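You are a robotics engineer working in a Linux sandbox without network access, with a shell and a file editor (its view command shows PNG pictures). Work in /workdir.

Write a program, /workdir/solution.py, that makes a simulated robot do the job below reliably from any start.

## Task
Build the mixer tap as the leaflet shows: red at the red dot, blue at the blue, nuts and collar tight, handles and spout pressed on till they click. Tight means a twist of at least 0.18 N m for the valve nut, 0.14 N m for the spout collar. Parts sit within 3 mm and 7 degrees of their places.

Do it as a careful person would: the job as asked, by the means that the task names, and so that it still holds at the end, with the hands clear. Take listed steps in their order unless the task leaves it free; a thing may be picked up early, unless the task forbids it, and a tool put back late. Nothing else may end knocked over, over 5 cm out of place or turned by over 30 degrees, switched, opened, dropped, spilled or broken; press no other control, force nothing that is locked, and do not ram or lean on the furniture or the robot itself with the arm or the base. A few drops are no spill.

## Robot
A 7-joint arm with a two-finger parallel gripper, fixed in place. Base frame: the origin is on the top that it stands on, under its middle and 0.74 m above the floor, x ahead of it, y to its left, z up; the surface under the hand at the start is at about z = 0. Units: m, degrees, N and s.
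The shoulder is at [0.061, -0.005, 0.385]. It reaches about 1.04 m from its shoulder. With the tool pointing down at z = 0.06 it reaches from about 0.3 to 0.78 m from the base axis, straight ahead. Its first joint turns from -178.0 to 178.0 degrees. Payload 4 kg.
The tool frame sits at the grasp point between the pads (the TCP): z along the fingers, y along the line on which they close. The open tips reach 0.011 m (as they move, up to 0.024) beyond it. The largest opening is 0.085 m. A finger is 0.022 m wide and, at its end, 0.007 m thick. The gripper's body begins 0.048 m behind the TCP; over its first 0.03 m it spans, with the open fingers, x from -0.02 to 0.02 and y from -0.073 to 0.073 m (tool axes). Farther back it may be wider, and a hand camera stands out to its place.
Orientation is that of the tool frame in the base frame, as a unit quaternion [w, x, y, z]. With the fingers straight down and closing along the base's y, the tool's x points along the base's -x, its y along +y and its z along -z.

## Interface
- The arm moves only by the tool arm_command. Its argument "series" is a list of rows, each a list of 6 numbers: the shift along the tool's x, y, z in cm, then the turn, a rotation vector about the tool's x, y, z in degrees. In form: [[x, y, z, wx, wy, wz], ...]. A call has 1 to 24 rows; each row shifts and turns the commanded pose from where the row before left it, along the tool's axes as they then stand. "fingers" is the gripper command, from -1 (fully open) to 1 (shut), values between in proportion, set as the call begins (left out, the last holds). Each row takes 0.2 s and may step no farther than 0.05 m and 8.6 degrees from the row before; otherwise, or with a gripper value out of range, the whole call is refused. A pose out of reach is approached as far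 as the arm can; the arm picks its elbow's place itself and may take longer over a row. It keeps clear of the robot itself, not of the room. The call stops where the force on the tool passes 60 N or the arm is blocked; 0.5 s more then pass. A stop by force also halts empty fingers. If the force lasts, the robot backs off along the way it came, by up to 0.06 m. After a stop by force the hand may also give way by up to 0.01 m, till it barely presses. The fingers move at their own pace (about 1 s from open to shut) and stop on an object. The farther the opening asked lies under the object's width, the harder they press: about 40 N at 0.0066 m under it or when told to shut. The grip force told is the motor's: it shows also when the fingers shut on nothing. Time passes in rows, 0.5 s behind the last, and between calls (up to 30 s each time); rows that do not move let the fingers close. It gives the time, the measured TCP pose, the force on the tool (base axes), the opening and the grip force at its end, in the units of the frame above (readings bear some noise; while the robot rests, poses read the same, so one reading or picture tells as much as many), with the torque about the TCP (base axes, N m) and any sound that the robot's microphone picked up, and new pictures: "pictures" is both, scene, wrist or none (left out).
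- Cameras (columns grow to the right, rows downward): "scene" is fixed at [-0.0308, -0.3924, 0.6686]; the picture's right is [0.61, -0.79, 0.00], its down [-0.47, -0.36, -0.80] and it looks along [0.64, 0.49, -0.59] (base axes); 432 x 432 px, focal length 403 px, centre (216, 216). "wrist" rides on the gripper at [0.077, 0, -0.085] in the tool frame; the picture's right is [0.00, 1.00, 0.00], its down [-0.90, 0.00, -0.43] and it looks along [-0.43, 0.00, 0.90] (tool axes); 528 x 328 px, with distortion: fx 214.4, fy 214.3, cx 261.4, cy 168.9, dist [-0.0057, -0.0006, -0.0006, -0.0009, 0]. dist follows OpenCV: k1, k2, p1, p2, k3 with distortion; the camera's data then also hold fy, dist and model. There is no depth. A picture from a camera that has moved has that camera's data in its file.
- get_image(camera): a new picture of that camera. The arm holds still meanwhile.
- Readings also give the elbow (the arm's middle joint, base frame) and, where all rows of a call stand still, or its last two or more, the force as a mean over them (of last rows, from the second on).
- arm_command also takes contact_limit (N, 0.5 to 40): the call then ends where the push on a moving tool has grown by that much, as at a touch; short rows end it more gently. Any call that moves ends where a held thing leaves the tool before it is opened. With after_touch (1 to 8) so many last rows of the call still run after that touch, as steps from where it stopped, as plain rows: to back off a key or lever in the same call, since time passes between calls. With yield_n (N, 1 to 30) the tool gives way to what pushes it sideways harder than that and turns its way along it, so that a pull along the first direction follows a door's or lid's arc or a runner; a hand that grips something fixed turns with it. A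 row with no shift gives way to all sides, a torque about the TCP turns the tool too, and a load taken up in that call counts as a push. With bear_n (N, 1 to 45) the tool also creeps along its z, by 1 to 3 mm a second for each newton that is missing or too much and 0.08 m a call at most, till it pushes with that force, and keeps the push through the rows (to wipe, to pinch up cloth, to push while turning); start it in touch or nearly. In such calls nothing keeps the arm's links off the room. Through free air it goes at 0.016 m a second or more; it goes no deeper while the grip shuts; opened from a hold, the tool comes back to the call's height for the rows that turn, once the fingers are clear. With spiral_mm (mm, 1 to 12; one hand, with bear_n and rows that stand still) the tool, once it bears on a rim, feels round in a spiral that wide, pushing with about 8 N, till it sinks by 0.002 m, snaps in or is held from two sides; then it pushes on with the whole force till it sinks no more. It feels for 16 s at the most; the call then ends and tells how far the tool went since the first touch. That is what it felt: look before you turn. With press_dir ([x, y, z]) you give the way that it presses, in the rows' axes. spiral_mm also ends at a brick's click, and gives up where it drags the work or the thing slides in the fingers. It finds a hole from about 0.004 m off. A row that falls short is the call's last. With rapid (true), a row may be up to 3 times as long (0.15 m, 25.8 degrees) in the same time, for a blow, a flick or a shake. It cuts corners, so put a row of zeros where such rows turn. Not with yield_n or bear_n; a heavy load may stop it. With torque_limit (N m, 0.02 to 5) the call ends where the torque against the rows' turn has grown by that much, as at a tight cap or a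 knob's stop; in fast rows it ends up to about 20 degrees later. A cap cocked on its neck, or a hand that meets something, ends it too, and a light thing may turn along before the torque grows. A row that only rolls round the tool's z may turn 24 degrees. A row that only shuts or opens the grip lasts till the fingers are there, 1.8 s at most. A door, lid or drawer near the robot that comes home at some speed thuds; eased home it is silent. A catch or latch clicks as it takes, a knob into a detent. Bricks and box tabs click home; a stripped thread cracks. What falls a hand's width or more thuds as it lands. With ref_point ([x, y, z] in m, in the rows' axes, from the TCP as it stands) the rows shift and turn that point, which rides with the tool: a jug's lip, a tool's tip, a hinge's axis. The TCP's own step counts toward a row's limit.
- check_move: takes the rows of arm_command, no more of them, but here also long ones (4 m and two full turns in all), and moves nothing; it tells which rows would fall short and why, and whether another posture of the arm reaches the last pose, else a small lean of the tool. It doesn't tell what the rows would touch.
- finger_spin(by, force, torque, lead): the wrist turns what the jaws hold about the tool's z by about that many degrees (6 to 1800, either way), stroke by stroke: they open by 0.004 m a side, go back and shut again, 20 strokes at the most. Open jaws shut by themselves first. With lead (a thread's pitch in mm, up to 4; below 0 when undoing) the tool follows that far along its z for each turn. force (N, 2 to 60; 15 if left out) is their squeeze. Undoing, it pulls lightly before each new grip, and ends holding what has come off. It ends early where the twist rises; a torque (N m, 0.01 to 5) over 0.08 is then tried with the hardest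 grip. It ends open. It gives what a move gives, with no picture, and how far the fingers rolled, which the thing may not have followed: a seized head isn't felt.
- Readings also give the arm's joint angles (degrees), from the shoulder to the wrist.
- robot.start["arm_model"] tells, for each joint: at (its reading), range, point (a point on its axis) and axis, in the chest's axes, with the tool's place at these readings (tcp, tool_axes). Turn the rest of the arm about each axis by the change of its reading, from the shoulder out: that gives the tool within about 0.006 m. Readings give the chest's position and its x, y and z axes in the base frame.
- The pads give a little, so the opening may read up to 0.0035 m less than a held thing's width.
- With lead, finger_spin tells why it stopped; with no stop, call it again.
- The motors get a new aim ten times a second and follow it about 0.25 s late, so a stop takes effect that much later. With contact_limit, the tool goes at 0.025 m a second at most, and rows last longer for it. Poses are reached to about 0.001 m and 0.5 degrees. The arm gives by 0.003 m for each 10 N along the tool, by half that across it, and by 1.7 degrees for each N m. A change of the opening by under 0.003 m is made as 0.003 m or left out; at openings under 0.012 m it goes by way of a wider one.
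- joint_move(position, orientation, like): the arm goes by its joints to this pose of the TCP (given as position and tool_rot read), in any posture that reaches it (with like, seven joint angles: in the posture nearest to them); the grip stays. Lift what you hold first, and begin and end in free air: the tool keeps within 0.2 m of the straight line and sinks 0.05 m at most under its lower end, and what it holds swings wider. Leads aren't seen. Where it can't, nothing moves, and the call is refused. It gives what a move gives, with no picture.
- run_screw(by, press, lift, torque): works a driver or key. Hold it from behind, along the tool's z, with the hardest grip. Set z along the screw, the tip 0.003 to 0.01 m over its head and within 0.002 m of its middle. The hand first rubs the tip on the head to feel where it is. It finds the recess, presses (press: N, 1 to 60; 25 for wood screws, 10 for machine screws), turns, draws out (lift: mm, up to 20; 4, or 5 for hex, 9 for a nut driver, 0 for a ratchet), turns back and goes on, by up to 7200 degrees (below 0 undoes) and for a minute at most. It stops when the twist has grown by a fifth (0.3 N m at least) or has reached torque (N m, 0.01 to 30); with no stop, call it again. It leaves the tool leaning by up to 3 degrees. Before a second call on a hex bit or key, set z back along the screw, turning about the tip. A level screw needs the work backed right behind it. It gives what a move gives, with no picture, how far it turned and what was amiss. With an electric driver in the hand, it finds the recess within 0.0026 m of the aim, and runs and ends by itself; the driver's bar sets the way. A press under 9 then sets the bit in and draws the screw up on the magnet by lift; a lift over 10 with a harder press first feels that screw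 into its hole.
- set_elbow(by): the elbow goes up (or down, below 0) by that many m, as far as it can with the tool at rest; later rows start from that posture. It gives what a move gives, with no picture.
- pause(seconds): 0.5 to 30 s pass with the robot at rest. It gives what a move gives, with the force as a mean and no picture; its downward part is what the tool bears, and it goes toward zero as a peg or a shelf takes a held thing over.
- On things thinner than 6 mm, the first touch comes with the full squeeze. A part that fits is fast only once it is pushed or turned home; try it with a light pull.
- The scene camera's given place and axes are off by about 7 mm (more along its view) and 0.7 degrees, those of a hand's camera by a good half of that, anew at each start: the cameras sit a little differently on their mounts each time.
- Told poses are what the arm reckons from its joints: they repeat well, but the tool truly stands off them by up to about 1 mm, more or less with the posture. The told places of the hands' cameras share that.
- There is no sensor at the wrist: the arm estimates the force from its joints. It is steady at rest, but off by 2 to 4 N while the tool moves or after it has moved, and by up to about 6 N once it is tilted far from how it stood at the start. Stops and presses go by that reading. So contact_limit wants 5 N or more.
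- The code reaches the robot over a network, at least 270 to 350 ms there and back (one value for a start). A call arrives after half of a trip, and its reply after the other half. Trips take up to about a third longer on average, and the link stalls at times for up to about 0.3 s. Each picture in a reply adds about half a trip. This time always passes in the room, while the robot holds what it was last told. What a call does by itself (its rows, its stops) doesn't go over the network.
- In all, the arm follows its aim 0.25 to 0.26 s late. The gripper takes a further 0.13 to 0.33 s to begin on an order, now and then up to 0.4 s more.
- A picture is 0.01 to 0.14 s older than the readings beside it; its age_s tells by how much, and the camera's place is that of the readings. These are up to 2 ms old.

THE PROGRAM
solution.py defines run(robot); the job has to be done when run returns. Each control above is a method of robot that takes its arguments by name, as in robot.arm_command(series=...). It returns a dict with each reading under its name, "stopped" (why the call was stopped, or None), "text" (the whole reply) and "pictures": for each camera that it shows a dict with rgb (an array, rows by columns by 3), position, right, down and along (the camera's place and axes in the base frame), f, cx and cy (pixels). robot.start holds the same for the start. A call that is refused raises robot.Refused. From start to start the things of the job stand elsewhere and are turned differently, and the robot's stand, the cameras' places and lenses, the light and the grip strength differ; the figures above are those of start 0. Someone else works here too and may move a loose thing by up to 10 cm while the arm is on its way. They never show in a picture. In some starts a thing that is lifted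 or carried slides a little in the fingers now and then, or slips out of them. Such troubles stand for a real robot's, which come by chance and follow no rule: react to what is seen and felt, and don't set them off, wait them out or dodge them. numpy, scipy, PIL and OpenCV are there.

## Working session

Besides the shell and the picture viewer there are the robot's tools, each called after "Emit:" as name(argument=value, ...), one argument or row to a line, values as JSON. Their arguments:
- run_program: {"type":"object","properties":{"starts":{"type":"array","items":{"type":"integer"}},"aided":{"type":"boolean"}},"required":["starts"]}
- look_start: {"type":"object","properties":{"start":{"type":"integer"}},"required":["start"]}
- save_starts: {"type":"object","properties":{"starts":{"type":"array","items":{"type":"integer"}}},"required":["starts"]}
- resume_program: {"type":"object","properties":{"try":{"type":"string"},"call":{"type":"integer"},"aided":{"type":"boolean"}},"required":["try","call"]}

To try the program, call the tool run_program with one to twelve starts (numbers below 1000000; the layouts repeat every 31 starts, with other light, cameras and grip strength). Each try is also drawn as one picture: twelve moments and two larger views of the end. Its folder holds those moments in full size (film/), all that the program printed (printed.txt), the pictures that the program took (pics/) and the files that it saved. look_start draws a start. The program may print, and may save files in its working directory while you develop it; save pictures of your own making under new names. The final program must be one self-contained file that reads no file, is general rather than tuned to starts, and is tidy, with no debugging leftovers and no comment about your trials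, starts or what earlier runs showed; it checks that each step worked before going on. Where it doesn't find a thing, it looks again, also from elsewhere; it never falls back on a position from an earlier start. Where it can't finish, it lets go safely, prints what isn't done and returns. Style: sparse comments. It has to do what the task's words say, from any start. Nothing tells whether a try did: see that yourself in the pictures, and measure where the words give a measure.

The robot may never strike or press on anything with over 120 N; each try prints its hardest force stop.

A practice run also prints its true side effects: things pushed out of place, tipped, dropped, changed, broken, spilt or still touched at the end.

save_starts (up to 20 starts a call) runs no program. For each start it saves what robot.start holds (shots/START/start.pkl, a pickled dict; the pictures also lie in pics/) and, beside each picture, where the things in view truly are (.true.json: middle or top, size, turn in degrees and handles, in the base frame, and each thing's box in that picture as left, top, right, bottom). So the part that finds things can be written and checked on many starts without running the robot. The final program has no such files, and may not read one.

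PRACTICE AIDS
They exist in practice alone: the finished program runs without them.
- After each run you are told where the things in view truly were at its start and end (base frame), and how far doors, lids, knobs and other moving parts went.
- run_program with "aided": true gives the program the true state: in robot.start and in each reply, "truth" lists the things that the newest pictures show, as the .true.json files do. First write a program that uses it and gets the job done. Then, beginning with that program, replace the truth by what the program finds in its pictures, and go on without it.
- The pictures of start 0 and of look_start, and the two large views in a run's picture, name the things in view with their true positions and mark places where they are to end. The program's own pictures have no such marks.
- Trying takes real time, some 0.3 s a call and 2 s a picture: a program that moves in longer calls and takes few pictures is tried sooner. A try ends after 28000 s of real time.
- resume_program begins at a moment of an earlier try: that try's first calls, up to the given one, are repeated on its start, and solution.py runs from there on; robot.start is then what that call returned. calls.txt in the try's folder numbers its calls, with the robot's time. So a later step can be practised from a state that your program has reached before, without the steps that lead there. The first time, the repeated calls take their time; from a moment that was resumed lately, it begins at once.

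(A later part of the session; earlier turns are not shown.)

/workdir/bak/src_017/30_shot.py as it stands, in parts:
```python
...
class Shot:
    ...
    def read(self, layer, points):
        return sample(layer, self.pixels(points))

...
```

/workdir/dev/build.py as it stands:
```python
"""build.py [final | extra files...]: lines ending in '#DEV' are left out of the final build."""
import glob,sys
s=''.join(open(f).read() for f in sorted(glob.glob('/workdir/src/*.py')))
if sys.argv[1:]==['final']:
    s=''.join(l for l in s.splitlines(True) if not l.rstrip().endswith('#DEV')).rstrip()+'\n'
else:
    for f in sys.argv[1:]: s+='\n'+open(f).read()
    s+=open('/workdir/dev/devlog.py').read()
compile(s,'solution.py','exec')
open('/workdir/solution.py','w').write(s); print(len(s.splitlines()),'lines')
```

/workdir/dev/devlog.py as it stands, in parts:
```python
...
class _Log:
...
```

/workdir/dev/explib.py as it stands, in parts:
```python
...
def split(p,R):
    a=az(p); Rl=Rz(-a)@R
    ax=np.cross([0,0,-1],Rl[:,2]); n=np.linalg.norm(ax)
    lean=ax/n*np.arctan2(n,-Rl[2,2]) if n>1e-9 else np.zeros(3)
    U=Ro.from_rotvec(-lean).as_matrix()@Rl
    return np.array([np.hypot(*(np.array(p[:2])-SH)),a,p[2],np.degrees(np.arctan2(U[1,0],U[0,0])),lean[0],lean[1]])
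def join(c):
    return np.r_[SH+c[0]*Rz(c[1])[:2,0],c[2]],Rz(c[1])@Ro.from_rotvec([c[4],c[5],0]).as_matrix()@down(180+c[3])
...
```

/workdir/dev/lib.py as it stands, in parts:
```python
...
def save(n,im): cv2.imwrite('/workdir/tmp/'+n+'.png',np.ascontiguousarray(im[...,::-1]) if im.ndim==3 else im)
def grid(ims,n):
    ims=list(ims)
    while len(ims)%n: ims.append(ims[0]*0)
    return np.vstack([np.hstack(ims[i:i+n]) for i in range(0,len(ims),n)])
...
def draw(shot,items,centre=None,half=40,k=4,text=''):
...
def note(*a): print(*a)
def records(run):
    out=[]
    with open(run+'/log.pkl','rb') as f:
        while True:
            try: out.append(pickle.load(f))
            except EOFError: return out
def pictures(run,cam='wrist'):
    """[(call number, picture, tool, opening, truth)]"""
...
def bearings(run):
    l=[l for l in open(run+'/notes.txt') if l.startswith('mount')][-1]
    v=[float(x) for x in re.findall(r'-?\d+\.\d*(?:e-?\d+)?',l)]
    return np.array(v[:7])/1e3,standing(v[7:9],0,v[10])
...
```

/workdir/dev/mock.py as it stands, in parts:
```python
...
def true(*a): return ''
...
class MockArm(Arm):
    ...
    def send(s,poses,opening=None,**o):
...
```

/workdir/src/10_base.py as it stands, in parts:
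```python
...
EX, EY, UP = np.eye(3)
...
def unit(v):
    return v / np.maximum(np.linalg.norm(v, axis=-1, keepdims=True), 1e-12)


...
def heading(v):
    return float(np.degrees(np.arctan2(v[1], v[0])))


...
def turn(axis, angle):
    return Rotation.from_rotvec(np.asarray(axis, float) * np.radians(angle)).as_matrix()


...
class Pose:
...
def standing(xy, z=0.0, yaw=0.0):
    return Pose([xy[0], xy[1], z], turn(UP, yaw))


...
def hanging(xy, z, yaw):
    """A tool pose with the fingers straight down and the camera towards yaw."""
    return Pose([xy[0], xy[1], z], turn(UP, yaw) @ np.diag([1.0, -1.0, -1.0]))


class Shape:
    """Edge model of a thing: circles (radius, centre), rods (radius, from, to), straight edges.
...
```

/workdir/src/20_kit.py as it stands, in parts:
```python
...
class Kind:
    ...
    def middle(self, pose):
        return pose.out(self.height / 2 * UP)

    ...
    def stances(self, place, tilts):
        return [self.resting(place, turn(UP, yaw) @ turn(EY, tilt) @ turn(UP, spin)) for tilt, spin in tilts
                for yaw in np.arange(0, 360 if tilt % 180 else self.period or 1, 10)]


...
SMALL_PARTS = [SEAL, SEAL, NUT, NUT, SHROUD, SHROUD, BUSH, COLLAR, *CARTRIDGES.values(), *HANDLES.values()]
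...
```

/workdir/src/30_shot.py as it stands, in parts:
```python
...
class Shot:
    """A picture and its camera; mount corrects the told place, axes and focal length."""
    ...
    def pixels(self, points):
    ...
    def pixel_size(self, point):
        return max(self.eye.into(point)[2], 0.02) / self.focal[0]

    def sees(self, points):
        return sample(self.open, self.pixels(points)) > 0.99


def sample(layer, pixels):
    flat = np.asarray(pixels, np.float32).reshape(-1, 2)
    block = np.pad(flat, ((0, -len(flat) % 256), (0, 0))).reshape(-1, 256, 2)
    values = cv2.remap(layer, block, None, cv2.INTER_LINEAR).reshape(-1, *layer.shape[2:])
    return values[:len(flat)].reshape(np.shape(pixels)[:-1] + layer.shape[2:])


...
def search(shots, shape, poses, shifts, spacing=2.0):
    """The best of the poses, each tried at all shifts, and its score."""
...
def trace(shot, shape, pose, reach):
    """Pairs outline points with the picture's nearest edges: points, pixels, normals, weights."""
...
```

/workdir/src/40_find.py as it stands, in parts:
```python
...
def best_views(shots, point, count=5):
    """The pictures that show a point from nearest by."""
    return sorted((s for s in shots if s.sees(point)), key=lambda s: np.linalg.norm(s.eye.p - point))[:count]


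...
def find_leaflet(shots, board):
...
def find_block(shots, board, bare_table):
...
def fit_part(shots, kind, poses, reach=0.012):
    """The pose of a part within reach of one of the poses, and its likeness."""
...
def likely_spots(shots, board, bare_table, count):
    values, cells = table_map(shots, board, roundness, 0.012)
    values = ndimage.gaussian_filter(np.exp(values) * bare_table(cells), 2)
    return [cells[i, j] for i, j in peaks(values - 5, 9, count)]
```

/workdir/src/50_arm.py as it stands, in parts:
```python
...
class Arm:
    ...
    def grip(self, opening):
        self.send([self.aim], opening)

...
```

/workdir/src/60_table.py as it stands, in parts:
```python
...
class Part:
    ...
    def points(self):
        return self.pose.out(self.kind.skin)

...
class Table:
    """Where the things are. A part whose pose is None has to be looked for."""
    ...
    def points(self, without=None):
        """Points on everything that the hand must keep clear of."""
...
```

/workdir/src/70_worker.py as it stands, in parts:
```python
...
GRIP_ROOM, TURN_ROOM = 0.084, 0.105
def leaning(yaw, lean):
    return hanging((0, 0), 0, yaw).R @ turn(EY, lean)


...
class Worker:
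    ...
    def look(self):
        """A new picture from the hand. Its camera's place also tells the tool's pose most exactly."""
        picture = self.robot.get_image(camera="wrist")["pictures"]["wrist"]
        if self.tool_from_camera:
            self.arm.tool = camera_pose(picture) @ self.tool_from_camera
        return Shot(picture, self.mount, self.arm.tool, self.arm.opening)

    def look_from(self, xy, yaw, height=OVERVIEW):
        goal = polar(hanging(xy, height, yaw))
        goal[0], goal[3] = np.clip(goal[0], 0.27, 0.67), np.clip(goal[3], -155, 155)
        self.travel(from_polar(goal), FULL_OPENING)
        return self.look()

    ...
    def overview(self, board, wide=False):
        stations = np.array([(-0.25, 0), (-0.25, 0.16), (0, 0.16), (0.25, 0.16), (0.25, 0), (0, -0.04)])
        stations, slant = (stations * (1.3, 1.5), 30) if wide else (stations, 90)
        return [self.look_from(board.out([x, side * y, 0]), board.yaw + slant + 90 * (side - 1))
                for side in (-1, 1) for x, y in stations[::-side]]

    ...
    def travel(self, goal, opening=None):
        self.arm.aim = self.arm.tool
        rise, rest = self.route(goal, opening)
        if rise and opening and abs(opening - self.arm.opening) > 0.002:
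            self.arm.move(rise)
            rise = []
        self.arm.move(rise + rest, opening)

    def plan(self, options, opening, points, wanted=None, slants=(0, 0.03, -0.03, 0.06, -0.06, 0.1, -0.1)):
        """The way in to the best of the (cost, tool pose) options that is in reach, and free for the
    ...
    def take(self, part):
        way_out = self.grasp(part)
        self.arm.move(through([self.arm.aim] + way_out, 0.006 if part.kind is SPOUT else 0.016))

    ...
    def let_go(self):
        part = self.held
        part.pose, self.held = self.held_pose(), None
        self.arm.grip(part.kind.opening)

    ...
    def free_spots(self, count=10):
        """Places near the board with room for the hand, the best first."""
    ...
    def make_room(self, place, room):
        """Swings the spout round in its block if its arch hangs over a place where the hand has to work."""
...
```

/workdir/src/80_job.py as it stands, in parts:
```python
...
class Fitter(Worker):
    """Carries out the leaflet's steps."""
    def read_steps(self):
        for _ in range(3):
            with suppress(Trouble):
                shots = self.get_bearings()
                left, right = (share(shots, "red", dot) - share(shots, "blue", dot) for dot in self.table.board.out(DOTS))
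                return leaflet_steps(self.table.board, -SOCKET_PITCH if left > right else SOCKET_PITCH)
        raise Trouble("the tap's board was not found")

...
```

View /workdir/tmp/a.png

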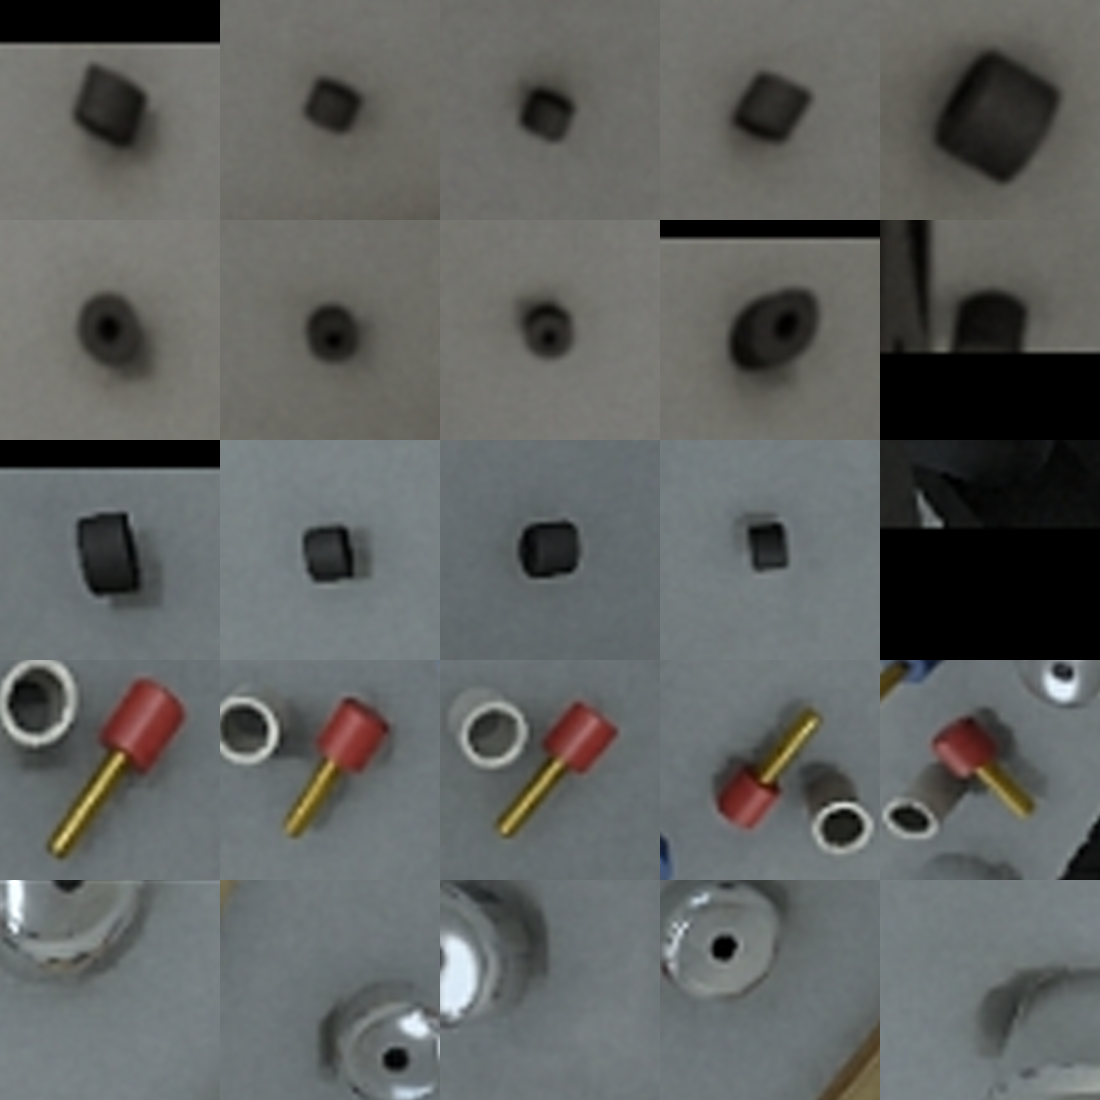

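```bash
cd /workdir && cat > tmp/drop2.py <<'E'
def run(robot):
    f=Fitter(robot); steps=f.read_steps(); rng=np.random.default_rng(int(f.mount[0]*1e7)%1000)
    def near(kind,p):
        c=[t for t in _Log.truth or [] if all(w in t['name'] for w in kind.name.split())]
        return np.array(min(c,key=lambda t:np.hypot(*(t['centre'][:2]-p[:2])))['centre']) if c else p
    for part in f.table.parts[:-1]:
        note("STEP", part.kind.name, 0)
        try:
            f.make_room(part.pose.p,GRIP_ROOM); f.take(part)
            spot=f.free_spots()[0]
            opts=[(rng.random(),Pose(spot+rng.uniform(0.08,0.16)*UP,leaning(y,l))) for y in range(0,360,20) for l in (-65,65)]
            f.travel(f.plan(opts,0.06,f.table.points(part))[-1])
            f.let_go(); f.arm.send([f.arm.aim]*5); f.look_from(spot,heading(spot)); note('SAY dropped',true(part.kind,spot))
            part.pose=standing(near(part.kind,spot))
        except Trouble as e:
            note('TROUBLE',e); f.held=None; f.arm.aim=f.arm.tool; f.arm.grip(0.06)
    note('SAY round'); f.overview(f.table.board); f.overview(f.table.board,True)
    for part in f.table.parts[:-1]:
        with suppress(Trouble):
            opts=[(rng.random(),hanging(part.pose.p,0.092,y)) for y in range(0,360,20)]
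            f.travel(f.plan(opts,part.kind.opening,f.table.points(part),slants=[0])[-1],part.kind.opening); f.look()
E
python dev/build.py tmp/drop2.py
```

```text
1608 lines
```

Emit:
run_program(
  starts=[16,19,24,25],
  aided=true,
)

```text
start 16: the program ran to its end; ended at 573 s after 289 calls; force stops 0; side effects: none; picture: runs/022_start16/film.png
truly, at the start (base frame, m): seat seal middle [0.416, 0.48, 0.007], turned 1.0 degrees; red cartridge middle [0.483, 0.199, 0.027], turned 168.0 degrees; valve shroud middle [0.309, 0.046, 0.014], turned -128.0 degrees; seat seal middle [0.784, 0.091, 0.007], turned -119.0 degrees; blue cartridge middle [0.352, 0.107, 0.027], turned -105.0 degrees; valve shroud middle [0.588, 0.049, 0.014], turned -51.0 degrees; spout bush middle [0.168, 0.284, 0.014], turned 10.0 degrees; valve nut middle [0.262, 0.145, 0.007], turned 69.0 degrees; red tap handle middle [0.351, 0.387, 0.014], turned 74.0 degrees; valve nut middle [0.577, 0.128, 0.007], turned 22.0 degrees; blue tap handle middle [0.699, 0.295, 0.014], turned -2.0 degrees; spout collar middle [0.438, 0.352, 0.007], turned 126.0 degrees; swan spout middle [0.526, 0.42, 0.089], turned -95.0 degrees
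truly, at the end (base frame, m):

start 19: the program ran to its end; ended at 554 s after 293 calls; force stops 0; side effects: none; picture: runs/022_start19/film.png
truly, at the start (base frame, m): seat seal middle [0.359, 0.391, 0.007], turned 6.0 degrees; red cartridge middle [0.527, 0.171, 0.027], turned -34.0 degrees; valve shroud middle [0.354, 0.036, 0.014], turned -171.0 degrees; seat seal middle [0.653, 0.224, 0.007], turned 73.0 degrees; blue cartridge middle [0.289, 0.133, 0.027], turned -2.0 degrees; valve shroud middle [0.867, 0.369, 0.014], turned 179.0 degrees; spout bush middle [0.52, 0.111, 0.014], turned -117.0 degrees; valve nut middle [0.279, 0.332, 0.007], turned 131.0 degrees; red tap handle middle [0.285, 0.424, 0.014], turned -93.0 degrees; valve nut middle [0.823, 0.197, 0.007], turned 136.0 degrees; blue tap handle middle [0.758, 0.325, 0.014], turned 101.0 degrees; spout collar middle [0.443, 0.371, 0.007], turned 98.0 degrees; swan spout middle [0.57, 0.399, 0.089], turned -64.0 degrees
truly, at the end (base frame, m):

start 24: the program ran to its end; ended at 567 s after 292 calls; force stops 0; side effects: seat seal blue on the floor; picture: runs/022_start24/film.png
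truly, at the start (base frame, m): seat seal middle [0.46, 0.069, 0.007], turned -16.0 degrees; red cartridge middle [0.713, 0.259, 0.027], turned -67.0 degrees; valve shroud middle [0.233, 0.106, 0.014], turned -65.0 degrees; seat seal middle [0.726, 0.324, 0.007], turned 2.0 degrees; blue cartridge middle [0.502, 0.125, 0.027], turned -157.0 degrees; valve shroud middle [0.658, 0.152, 0.014], turned -114.0 degrees; spout bush middle [0.172, 0.232, 0.014], turned 160.0 degrees; valve nut middle [0.136, 0.29, 0.007], turned 80.0 degrees; red tap handle middle [0.3, 0.337, 0.014], turned 26.0 degrees; valve nut middle [0.757, 0.155, 0.007], turned -6.0 degrees; blue tap handle middle [0.661, 0.36, 0.014], turned -106.0 degrees; spout collar middle [0.387, 0.33, 0.007], turned 135.0 degrees; swan spout middle [0.502, 0.347, 0.089], turned -100.0 degrees; leaflet middle [0.55, 0.518, 0.133], turned 3.0 degrees
truly, at the end (base frame, m):

start 25: the program ran to its end; ended at 569 s after 301 calls; force stops 0; side effects: none; picture: runs/022_start25/film.png
truly, at the start (base frame, m): seat seal middle [0.433, -0.001, 0.007], turned -144.0 degrees; red cartridge middle [0.798, 0.356, 0.027], turned -20.0 degrees; valve shroud middle [0.31, 0.358, 0.014], turned -73.0 degrees; seat seal middle [0.567, 0.081, 0.007], turned 166.0 degrees; blue cartridge middle [0.245, 0.373, 0.027], turned -71.0 degrees; valve shroud middle [0.482, 0.139, 0.014], turned -10.0 degrees; spout bush middle [0.395, 0.123, 0.014], turned -144.0 degrees; valve nut middle [0.332, 0.013, 0.007], turned 105.0 degrees; red tap handle middle [0.297, 0.17, 0.014], turned 112.0 degrees; valve nut middle [0.767, 0.204, 0.007], turned -153.0 degrees; blue tap handle middle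 [0.656, 0.377, 0.014], turned -104.0 degrees; spout collar middle [0.308, 0.278, 0.007], turned -38.0 degrees; swan spout middle [0.506, 0.377, 0.089], turned -72.0 degrees
truly, at the end (base frame, m):
```

```bash
cd /workdir; cat > dev/fallen.py <<'E'
exec(open('/workdir/dev/lib.py').read())
KINDS={k.name:k for k in SMALL_PARTS}
def kind_of(name):
    for k in SMALL_PARTS:
        if all(w in name for w in k.name.split()): return k
def dataset(run):
    mount,board=bearings('/workdir/runs/'+run)
    L=open('/workdir/runs/'+run+'/notes.txt').read(); n0=int(re.search(r'SAY round\n\s*#(\d+)',L)[1])
    P=[x for x in pictures('/workdir/runs/'+run) if x[0]>=n0]
    things=[]
    for x in P:
        for t in x[4] or []:
            if kind_of(t['name']) and not any(u['name']==t['name'] and np.hypot(*(np.array(u['centre'])-t['centre'])[:2])<0.008 for u in things): things.append(t)
    S=[Shot(p,mount,t,w) for n,p,t,w,_ in P]
    return board,S[:12],S[12:24],S[24:],things
RUNS=['022_start%d'%n for n in (16,19,24,25)]
E
cat > tmp/t6.py <<'E'
exec(open('/workdir/dev/fallen.py').read())
ims=[]
for run in RUNS:
    board,A,B,H,things=dataset(run)
    for t in sorted(things,key=lambda t:t['name'].split()[-1]):
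        c=np.array(t['centre']); v=best_views(H+A+B,c,1)[0]
        if t['tilt']>5:
            half=0.035/v.pixel_size(c); im=cv2.resize(draw(v,[],c,half,75/half),(150,150)); cv2.putText(im,'%s %d z%.0f'%(t['name'].split()[-1][:6],t['tilt'],c[2]*1e3),(2,12),0,0.42,(255,255,0)); ims.append((t['name'].split()[-1],t['tilt'],im))
    print(run,len(things),[(t['name'].split()[-1][:4],t['tilt']) for t in things])
save('a',grid([i[2] for i in sorted(ims,key=lambda i:i[:2])],8))
E
python tmp/t6.py; python dev/s.py 022_start16 022_start19 022_start24 022_start25 | grep -o "<[^S][^>]*>\|plan[0-9.]*/[0-9.]*" | tr '\n' ' '
```

```text
022_start16 0 []
022_start19 0 []
022_start24 0 []
022_start25 0 []
<stopped in row 4: the held thing left the tool; the commanded pose is now the meas> <the red cartridge is not where it was> <cpu 48> <stopped in row 4: the held thing left the tool; the commanded pose is now the meas> plan3.7/14.0 <stopped in row 5: the held thing left the tool; the commanded pose is now the meas> <cpu 48> <the shroud is not where it was> <cpu 49> <the fingers did not get the seal> plan3.2/14.0 plan3.1/14.0 <cpu 48> Traceback (most recent call last):
  File "/workdir/tmp/t6.py", line 10, in <module>
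    save('a',grid([i[2] for i in sorted(ims,key=lambda i:i[:2])],8))
             ~~~~^^^^^^^^^^^^^^^^^^^^^^^^^^^^^^^^^^^^^^^^^^^^^^^^^^
  File "<string>", line 8, in grid
    return _nx.concatenate(arrs, 0, dtype=dtype, casting=casting)
           ~~~~~~~~~~~~~~~^^^^^^^^^^^^^^^^^^^^^^^^^^^^^^^^^^^^^^^
ValueError: need at least one array to concatenate
```

View /workdir/tmp/a.png

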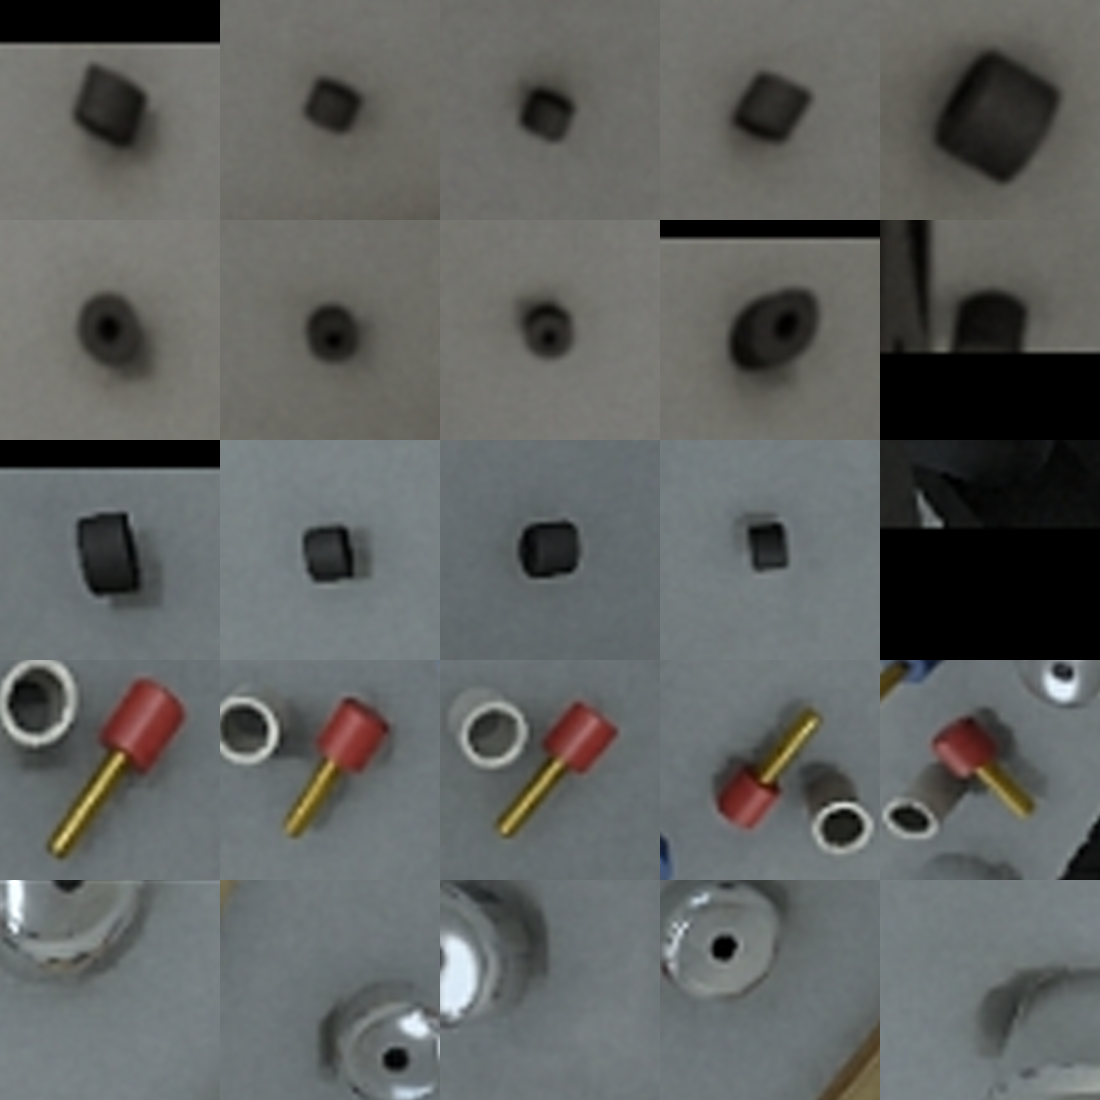

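```bash
cd /workdir && grep "SAY" runs/022_start16/notes.txt | cut -c1-100; python - <<'E'
exec(open('/workdir/dev/lib.py').read())
R=records('/workdir/runs/022_start16')
print([(n,len(d['truth']) if d.get('truth') is not None else None) for n,name,kw,d in R if d['pictures']])
print([k for k in R[-1][3]], R[-1][3]['text'][:400])
E
ls runs/022_start16 runs/022_start16/pics | head -20; ls runs/022_start16/pics | wc -l; df -h /workdir /tmp | cat; du -sh runs
```

```text
SAY dropped TRUE [0.526, 0.22] yaw -108.0 tilt 90 z [-0.004, 0.023]
SAY dropped TRUE [0.526, 0.22] yaw -108.0 tilt 90 z [-0.004, 0.023]
SAY dropped 
SAY dropped 
SAY dropped 
SAY dropped 
SAY dropped 
SAY dropped 
SAY dropped 
SAY dropped 
SAY round
[(0, 13), (1, 13), (2, 13), (5, 13), (7, 13), (9, 14), (11, 14), (13, 14), (15, 15), (17, 15), (19, 14), (21, 15), (23, 15), (25, 14), (27, 13), (29, 15), (31, 15), (33, 15), (36, 15), (39, 15), (42, 15), (46, 15), (49, 15), (58, 14), (62, 14), (65, 14), (73, 14), (77, 14), (80, 14), (88, 0), (91, 0), (94, 0), (99, 0), (104, 0), (112, 0), (115, 0), (118, 0), (126, 0), (129, 0), (132, 0), (141, 0), (145, 0), (149, 0), (157, 0), (160, 0), (164, 0), (167, 0), (175, 0), (178, 0), (181, 0), (189, 0), (192, 0), (195, 0), (203, 0), (205, 0), (207, 0), (209, 0), (211, 0), (213, 0), (215, 0), (217, 0), (219, 0), (221, 0), (223, 0), (225, 0), (227, 0), (229, 0), (232, 0), (234, 0), (236, 0), (238, 0), (241, 0), (243, 0), (245, 0), (247, 0), (249, 0), (251, 0), (253, 0), (256, 0), (259, 0), (262, 0), (265, 0), (268, 0), (271, 0), (275, 0), (279, 0), (282, 0), (286, 0), (289, 0)]
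['stopped', 'text', 'taken', 'truth', 'pictures'] taken
runs/022_start16:
calls.txt
film
film.png
log.pkl
notes.txt
pics
printed.txt
solution.py

runs/022_start16/pics:
000_scene.json
000_scene.png
000_wrist.json
000_wrist.png
001_wrist.json
001_wrist.png
002_scene.json
002_scene.png
006_wrist.json
180
Filesystem      Size  Used Avail Use% Mounted on
/dev/vda        252G  2.7G   79G   4% /
/dev/vda        252G  2.7G   79G   4% /
1.3G	runs
```

```bash
cd /workdir && cat > tmp/t6.py <<'E'
exec(open('/workdir/dev/fallen.py').read())
def note(*a): pass
ims=[]; spots=[]
for run in RUNS:
    board,A,B,H,things=dataset(run)
    T=Table(board); T.leaflet=find_leaflet(A,board)[0]; T.block=find_block(A,board,T.bare)[0]
    for c in likely_spots(A+B,board,T.bare,14):
        v=best_views(H+A+B,c,1)[0]
        half=0.04/v.pixel_size(c); im=cv2.resize(draw(v,[],c,half,70/half),(140,140)); cv2.putText(im,'%d'%len(spots),(2,12),0,0.45,(255,255,0)); ims.append(im); spots.append((run,c))
save('a',grid(ims,10)); pickle.dump(spots,open('tmp/spots.pkl','wb'))
E
python tmp/t6.py
```

```text
(no output)
```

View /workdir/tmp/a.png

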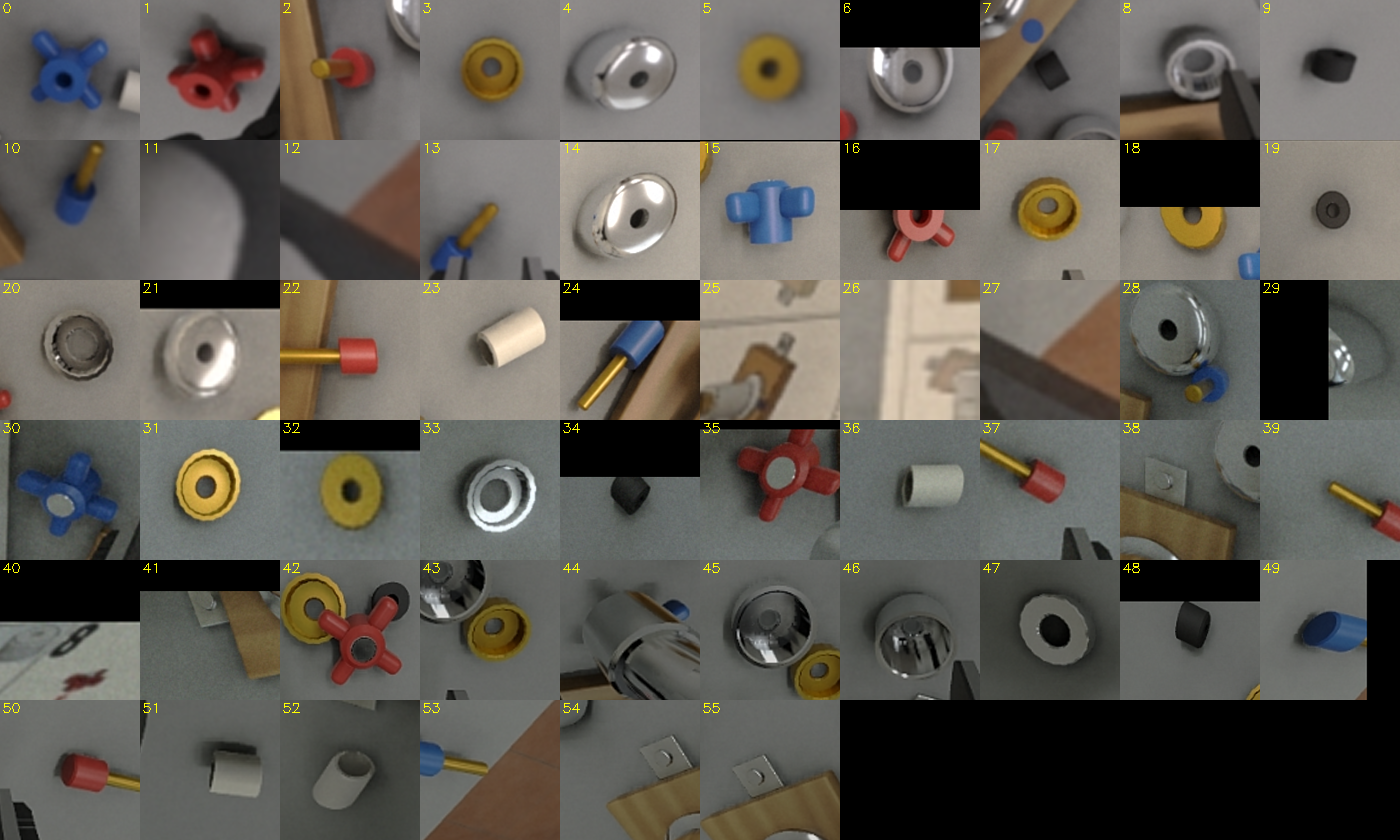

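```bash
cd /workdir && cat >> dev/fallen.py <<'E'
LAB={0:('blue handle',180),1:('red handle',180),2:('red cartridge',0),3:('nut',180),4:('shroud',0),5:('nut',0),6:('shroud',180),7:('seal',90),8:('collar',180),9:('seal',90),10:('blue cartridge',90),14:('shroud',0),15:('blue handle',61),16:('red handle',180),17:('nut',180),18:('nut',0),19:('seal',0),20:('collar',180),21:('shroud',0),22:('red cartridge',90),23:('bush',90),24:('blue cartridge',90),30:('blue handle',0),31:('nut',180),32:('nut',0),33:('collar',180),34:('seal',90),35:('red handle',0),36:('bush',90),37:('red cartridge',90),42:('red handle',0),43:('nut',180),45:('shroud',180),46:('shroud',180),47:('collar',0),48:('seal',90),49:('blue cartridge',90),50:('red cartridge',90)}
def labelled():
    spots=pickle.load(open('/workdir/tmp/spots.pkl','rb')); last=None
    for i,(k,t) in LAB.items():
        run,c=spots[i]
        if run!=last: D=dataset(run); last=run
        yield i,KINDS[k],t,c,D
def note(*a): pass
E
cat > tmp/t7.py <<'E'
exec(open('/workdir/dev/fallen.py').read())
def crisp(shots,shape,pose):
    v=[]
    for s in shots:
        pts,found,n,w=trace(s,shape,pose,2.0)
        off=np.linalg.norm(s.pixels(pose.out(pts))-found,axis=1)
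        e=sample(s.edge,found); c=(unit(e)*np.c_[n[:,0]**2-n[:,1]**2,2*n[:,0]*n[:,1]]).sum(1)
        v.append((w*np.exp(-(off/0.9)**2)*np.maximum(c,0)**4)[s.sees(pose.out(pts))])
    return np.concatenate(v)
out=[]
for i,k,t,c,(board,A,B,H,_) in labelled():
    line_='%2d %-7s %3d'%(i,k.name[-7:],t)
    near=[s for s in best_views(H,c,1) if np.linalg.norm(s.eye.p-c)<0.23]
    for V in (best_views(A,c,4),near):
        line_+=' |'
        if not V: continue
        for st in ((0,0),)+k.falls:
            p,s=fit_part(V,k,k.stances(c,[st]),0.012+(0.012 if st[0] and k.height>0.04 else 0)); v=crisp(V,k.shape,p)
            line_+=' %d:%.2f/%.2f/%.1f'%(st[0],s,v.mean(),(v-0.2).sum()/len(V))
    out.append((k.name.split()[-1],t,line_))
print('\n'.join(l for *_,l in sorted(out)))
E
python tmp/t7.py
```

```text
23 bush     90 | 0:0.28/0.12/-6.9 90:0.59/0.40/15.6 | 0:0.33/0.08/-23.1 90:0.65/0.41/37.5
36 bush     90 | 0:0.26/0.12/-6.4 90:0.61/0.39/16.3 | 0:0.31/0.11/-16.5 90:0.59/0.33/22.7
 2 rtridge   0 | 0:0.48/0.26/4.7 90:0.05/0.09/-8.4 100:0.25/0.09/-8.2 | 0:0.76/0.47/52.5 90:0.29/0.09/-16.9 100:0.09/0.17/-4.9
10 rtridge  90 | 0:0.19/0.14/-4.6 90:0.53/0.31/8.8 100:0.52/0.27/5.1 |
22 rtridge  90 | 0:0.34/0.17/-2.1 90:0.43/0.25/3.8 100:0.38/0.22/1.8 | 0:0.41/0.12/-14.2 90:0.47/0.21/1.6 100:0.39/0.21/1.9
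24 rtridge  90 | 0:0.24/0.16/-3.3 90:0.46/0.28/5.6 100:0.45/0.23/1.9 | 0:0.24/0.09/-16.8 90:0.60/0.26/13.6 100:0.50/0.21/3.0
37 rtridge  90 | 0:0.22/0.10/-7.8 90:0.47/0.24/3.2 100:0.44/0.21/0.6 | 0:0.21/0.09/-17.0 90:0.55/0.26/9.4 100:0.43/0.20/-0.6
49 rtridge  90 | 0:0.42/0.37/9.8 90:0.69/0.59/19.8 100:0.60/0.50/14.5 |
50 rtridge  90 | 0:0.20/0.12/-6.4 90:0.59/0.32/8.5 100:0.54/0.33/9.8 | 0:0.21/0.09/-17.0 90:0.67/0.38/24.6 100:0.63/0.49/44.2
47 collar    0 | 0:0.71/0.48/24.9 90:0.27/0.16/-3.3 180:0.56/0.31/11.6 | 0:0.80/0.53/66.3 90:0.33/0.07/-32.3 180:0.50/0.33/33.1
 8 collar  180 | 0:0.61/0.25/4.9 90:0.24/0.14/-6.2 180:0.63/0.31/11.8 | 0:0.69/0.24/6.6 90:0.58/0.22/3.8 180:0.65/0.24/7.1
20 collar  180 | 0:0.53/0.22/1.6 90:0.24/0.10/-10.5 180:0.59/0.27/7.9 | 0:0.57/0.32/23.7 90:-0.01/0.07/-32.0 180:0.61/0.32/29.8
33 collar  180 | 0:0.44/0.18/-2.3 90:0.21/0.09/-11.6 180:0.53/0.23/3.7 | 0:0.68/0.28/17.0 90:0.26/0.12/-20.1 180:0.77/0.38/49.0
30  handle   0 | 0:0.52/0.23/2.4 61:0.21/0.13/-4.9 165:0.23/0.10/-9.3 180:0.21/0.09/-10.5 | 0:0.52/0.27/10.8 61:0.22/0.08/-19.0 165:0.25/0.09/-21.6 180:0.24/0.09/-20.0
35  handle   0 | 0:0.14/0.06/-9.7 61:0.16/0.08/-8.5 165:0.13/0.06/-11.9 180:0.11/0.05/-13.3 | 0:0.28/0.16/-7.7 61:0.36/0.15/-8.8 165:0.30/0.13/-15.0 180:0.22/0.08/-34.2
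42  handle   0 | 0:0.47/0.24/3.1 61:0.16/0.10/-7.4 165:0.35/0.17/-2.8 180:0.31/0.16/-3.8 | 0:0.55/0.27/10.4 61:0.26/0.10/-18.3 165:0.50/0.26/15.3 180:0.56/0.31/22.9
15  handle  61 | 0:0.14/0.09/-8.5 61:0.22/0.13/-5.2 165:0.14/0.10/-9.1 180:0.11/0.09/-10.9 | 0:0.13/0.07/-21.0 61:0.18/0.07/-26.6 165:0.18/0.07/-30.5 180:0.14/0.05/-39.1
 0  handle 180 | 0:0.45/0.15/-3.8 61:0.16/0.07/-9.6 165:0.43/0.29/9.0 180:0.57/0.36/15.1 | 0:0.38/0.18/-3.7 61:0.28/0.18/-3.7 165:0.47/0.25/9.8 180:0.66/0.38/41.7
 1  handle 180 | 0:0.41/0.16/-3.0 61:0.22/0.11/-5.8 165:0.44/0.22/2.0 180:0.56/0.33/11.8 |
16  handle 180 | 0:0.32/0.13/-5.1 61:0.16/0.08/-9.5 165:0.49/0.25/5.1 180:0.41/0.22/2.1 | 0:0.48/0.21/1.5 61:0.32/0.24/5.6 165:0.55/0.44/34.6 180:0.52/0.38/26.4
 5 nut       0 | 0:0.90/0.61/33.8 90:0.27/0.11/-8.6 180:0.88/0.45/26.5 |
18 nut       0 | 0:0.88/0.62/33.4 90:0.26/0.14/-6.2 180:0.85/0.45/26.0 | 0:0.83/0.39/25.4 90:0.32/0.11/-15.9 180:0.61/0.18/-3.9
32 nut       0 | 0:0.75/0.50/18.0 90:0.46/0.14/-4.3 180:0.73/0.42/16.1 |
 3 nut     180 | 0:0.82/0.43/19.5 90:0.31/0.09/-9.9 180:0.84/0.41/22.7 | 0:0.85/0.46/41.4 90:0.28/0.10/-20.9 180:0.83/0.43/50.8
17 nut     180 | 0:0.75/0.39/16.3 90:0.30/0.09/-10.6 180:0.81/0.41/22.8 | 0:0.71/0.41/34.1 90:0.42/0.15/-10.0 180:0.76/0.41/44.1
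31 nut     180 | 0:0.71/0.33/11.8 90:0.33/0.14/-6.6 180:0.75/0.38/19.7 | 0:0.86/0.43/39.5 90:0.25/0.12/-20.3 180:0.84/0.40/48.3
43 nut     180 | 0:0.74/0.48/22.8 90:0.24/0.13/-7.2 180:0.80/0.48/28.9 | 0:0.69/0.38/31.1 90:0.51/0.19/-1.9 180:0.77/0.42/49.0
19 seal      0 | 0:0.80/0.56/19.1 90:0.40/0.19/-0.6 | 0:0.83/0.67/51.3 90:0.36/0.18/-3.1
 7 seal     90 | 0:0.64/0.30/5.4 90:0.48/0.32/6.1 | 0:0.50/0.19/-0.7 90:0.69/0.50/37.7
 9 seal     90 | 0:0.66/0.32/6.8 90:0.65/0.39/10.5 | 0:0.60/0.20/0.1 90:0.63/0.22/2.6
34 seal     90 | 0:0.60/0.25/2.9 90:0.61/0.36/8.6 | 0:0.43/0.17/-3.9 90:0.59/0.36/21.1
48 seal     90 | 0:0.59/0.28/4.2 90:0.61/0.44/13.7 | 0:0.51/0.22/2.8 90:0.60/0.49/40.1
 4 shroud    0 | 0:0.49/0.26/4.2 90:0.21/0.10/-8.7 180:0.49/0.19/-1.0 | 0:0.59/0.24/8.9 90:0.40/0.19/-2.2 180:0.52/0.25/13.7
14 shroud    0 | 0:0.46/0.17/-2.1 90:0.27/0.09/-9.6 180:0.41/0.11/-8.3 | 0:0.57/0.31/23.8 90:0.33/0.12/-29.1 180:0.43/0.20/-0.7
21 shroud    0 | 0:0.44/0.15/-4.3 90:0.20/0.10/-11.2 180:0.37/0.14/-7.5 |
 6 shroud  180 | 0:0.50/0.21/0.5 90:0.32/0.11/-9.8 180:0.71/0.34/14.9 | 0:0.78/0.27/10.6 90:0.53/0.18/-3.1 180:0.83/0.55/64.7
45 shroud  180 | 0:0.46/0.26/5.2 90:0.21/0.12/-9.7 180:0.56/0.26/6.9 | 0:0.55/0.33/21.6 90:0.32/0.16/-10.3 180:0.74/0.43/56.4
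46 shroud  180 | 0:0.53/0.28/7.6 90:0.27/0.12/-8.6 180:0.64/0.37/19.4 | 0:0.56/0.24/6.8 90:0.40/0.17/-6.2 180:0.54/0.27/15.4
```

```bash
cd /workdir && cat > tmp/t8.py <<'E'
exec(open('/workdir/dev/fallen.py').read())
ims=[]
for i,k,t,c,(board,A,B,H,_) in labelled():
    if i not in (15,16,35,0): continue
    V=best_views(H+A,c,4)
    r=[(fit_part(V,k,k.stances(c,[(a,45)]),0.02),a) for a in {15:range(55,100,6),16:range(155,181,5),35:(0,15,30,61),0:(170,180)}[i]]
    print(i,[(a,round(f[1],2)) for f,a in r]); p=max(r,key=lambda x:x[0][1])[0][0]; print(k.middle(p)-c)
    for v in V[:3]:
        half=0.04/v.pixel_size(c); ims.append(cv2.resize(draw(v,[(k.shape,p)],c,half,110/half),(220,220)))
save('a',grid(ims,6))
E
python tmp/t8.py
```

```text
0 [(170, 0.49), (180, 0.62)]
[-0.0011  0.0006  0.002 ]
15 [(55, 0.2), (61, 0.21), (67, 0.28), (73, 0.26), (79, 0.31), (85, 0.38), (91, 0.35), (97, 0.26)]
[-0.001   0.0005  0.0099]
16 [(155, 0.41), (160, 0.45), (165, 0.42), (170, 0.44), (175, 0.4), (180, 0.37)]
[ 0.0032 -0.002   0.0032]
35 [(0, 0.17), (15, 0.19), (30, 0.33), (61, 0.2)]
[0.008  0.0075 0.0061]
```

View /workdir/tmp/a.png

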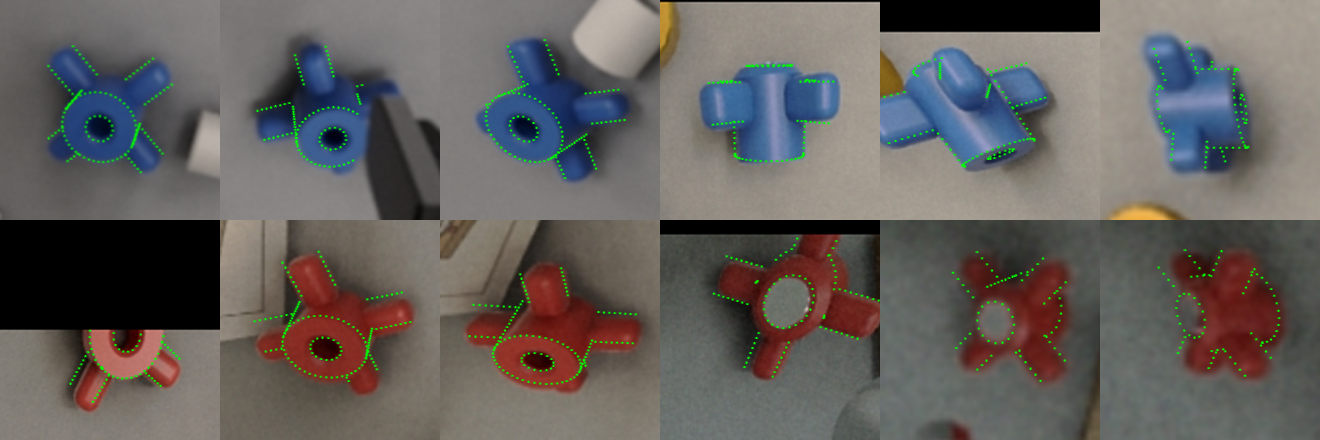

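```bash
cd /workdir && cat > tmp/t9.py <<'E'
exec(open('/workdir/dev/fallen.py').read())
import dataclasses
def mk(k,r,z1,z2,L,R=0.0123,top=0.0245):
    arms=[(r, turn(UP, a) @ [0.012, 0, z], turn(UP, a) @ [L, 0, z]) for a in range(0, 360, 90) for z in {z1,z2}]
    return dataclasses.replace(k,shape=Shape([(R, 0.0005), (0.0072, 0.0277), (0.0045, 0)], [(R, 0, top)] + arms))
D=[]
for i,k,t,c,(board,A,B,H,_) in labelled():
    if 'handle' in k.name: D.append((i,k,{15:90,35:42}.get(i,t),c,best_views(H+A,c,4)))
for par in [(0.0055,.0178,.0178,.026),(0.004,.014,.02,.026),(0.0045,.014,.02,.025),(0.0045,.015,.019,.025),(0.004,.015,.021,.025),(0.004,.013,.019,.025),(0.004,.014,.02,.025,0.012,0.026),(0.0045,.016,.02,.025,0.012,0.026),(0.0042,.015,.02,.024,0.012,0.025)]:
    o=[]
    for i,k,t,c,V in D:
        k=mk(k,*par); o.append(fit_part(V,k,k.stances(c,[(t,45)]),0.014)[1])
    print(par,np.round(o,2),round(np.mean(o),3))
i,k,t,c,V=[d for d in D if d[0]==35][0]; k=mk(k,0.004,.014,.02,.026)
print([(a,round(fit_part(V,k,k.stances(c,[(a,45)]),0.014)[1],2)) for a in range(30,60,4)])
E
python tmp/t9.py
```

```text
(0.0055, 0.0178, 0.0178, 0.026) [0.62 0.56 0.35 0.37 0.53 0.42 0.55] 0.487
(0.004, 0.014, 0.02, 0.026) [0.62 0.54 0.33 0.36 0.5  0.37 0.56] 0.469
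(0.0045, 0.014, 0.02, 0.025) [0.63 0.57 0.3  0.37 0.54 0.4  0.59] 0.488
(0.0045, 0.015, 0.019, 0.025) [0.66 0.58 0.36 0.39 0.54 0.41 0.58] 0.502
(0.004, 0.015, 0.021, 0.025) [0.63 0.57 0.31 0.37 0.53 0.37 0.56] 0.479
(0.004, 0.013, 0.019, 0.025) [0.64 0.57 0.25 0.38 0.52 0.37 0.59] 0.475
(0.004, 0.014, 0.02, 0.025, 0.012, 0.026) [0.65 0.58 0.31 0.36 0.53 0.38 0.59] 0.486
(0.0045, 0.016, 0.02, 0.025, 0.012, 0.026) [0.66 0.58 0.34 0.37 0.54 0.41 0.58] 0.498
(0.0042, 0.015, 0.02, 0.024, 0.012, 0.025) [0.66 0.6  0.28 0.39 0.55 0.41 0.6 ] 0.497
[(30, 0.27), (34, 0.32), (38, 0.37), (42, 0.37), (46, 0.34), (50, 0.29), (54, 0.24), (58, 0.2)]
```

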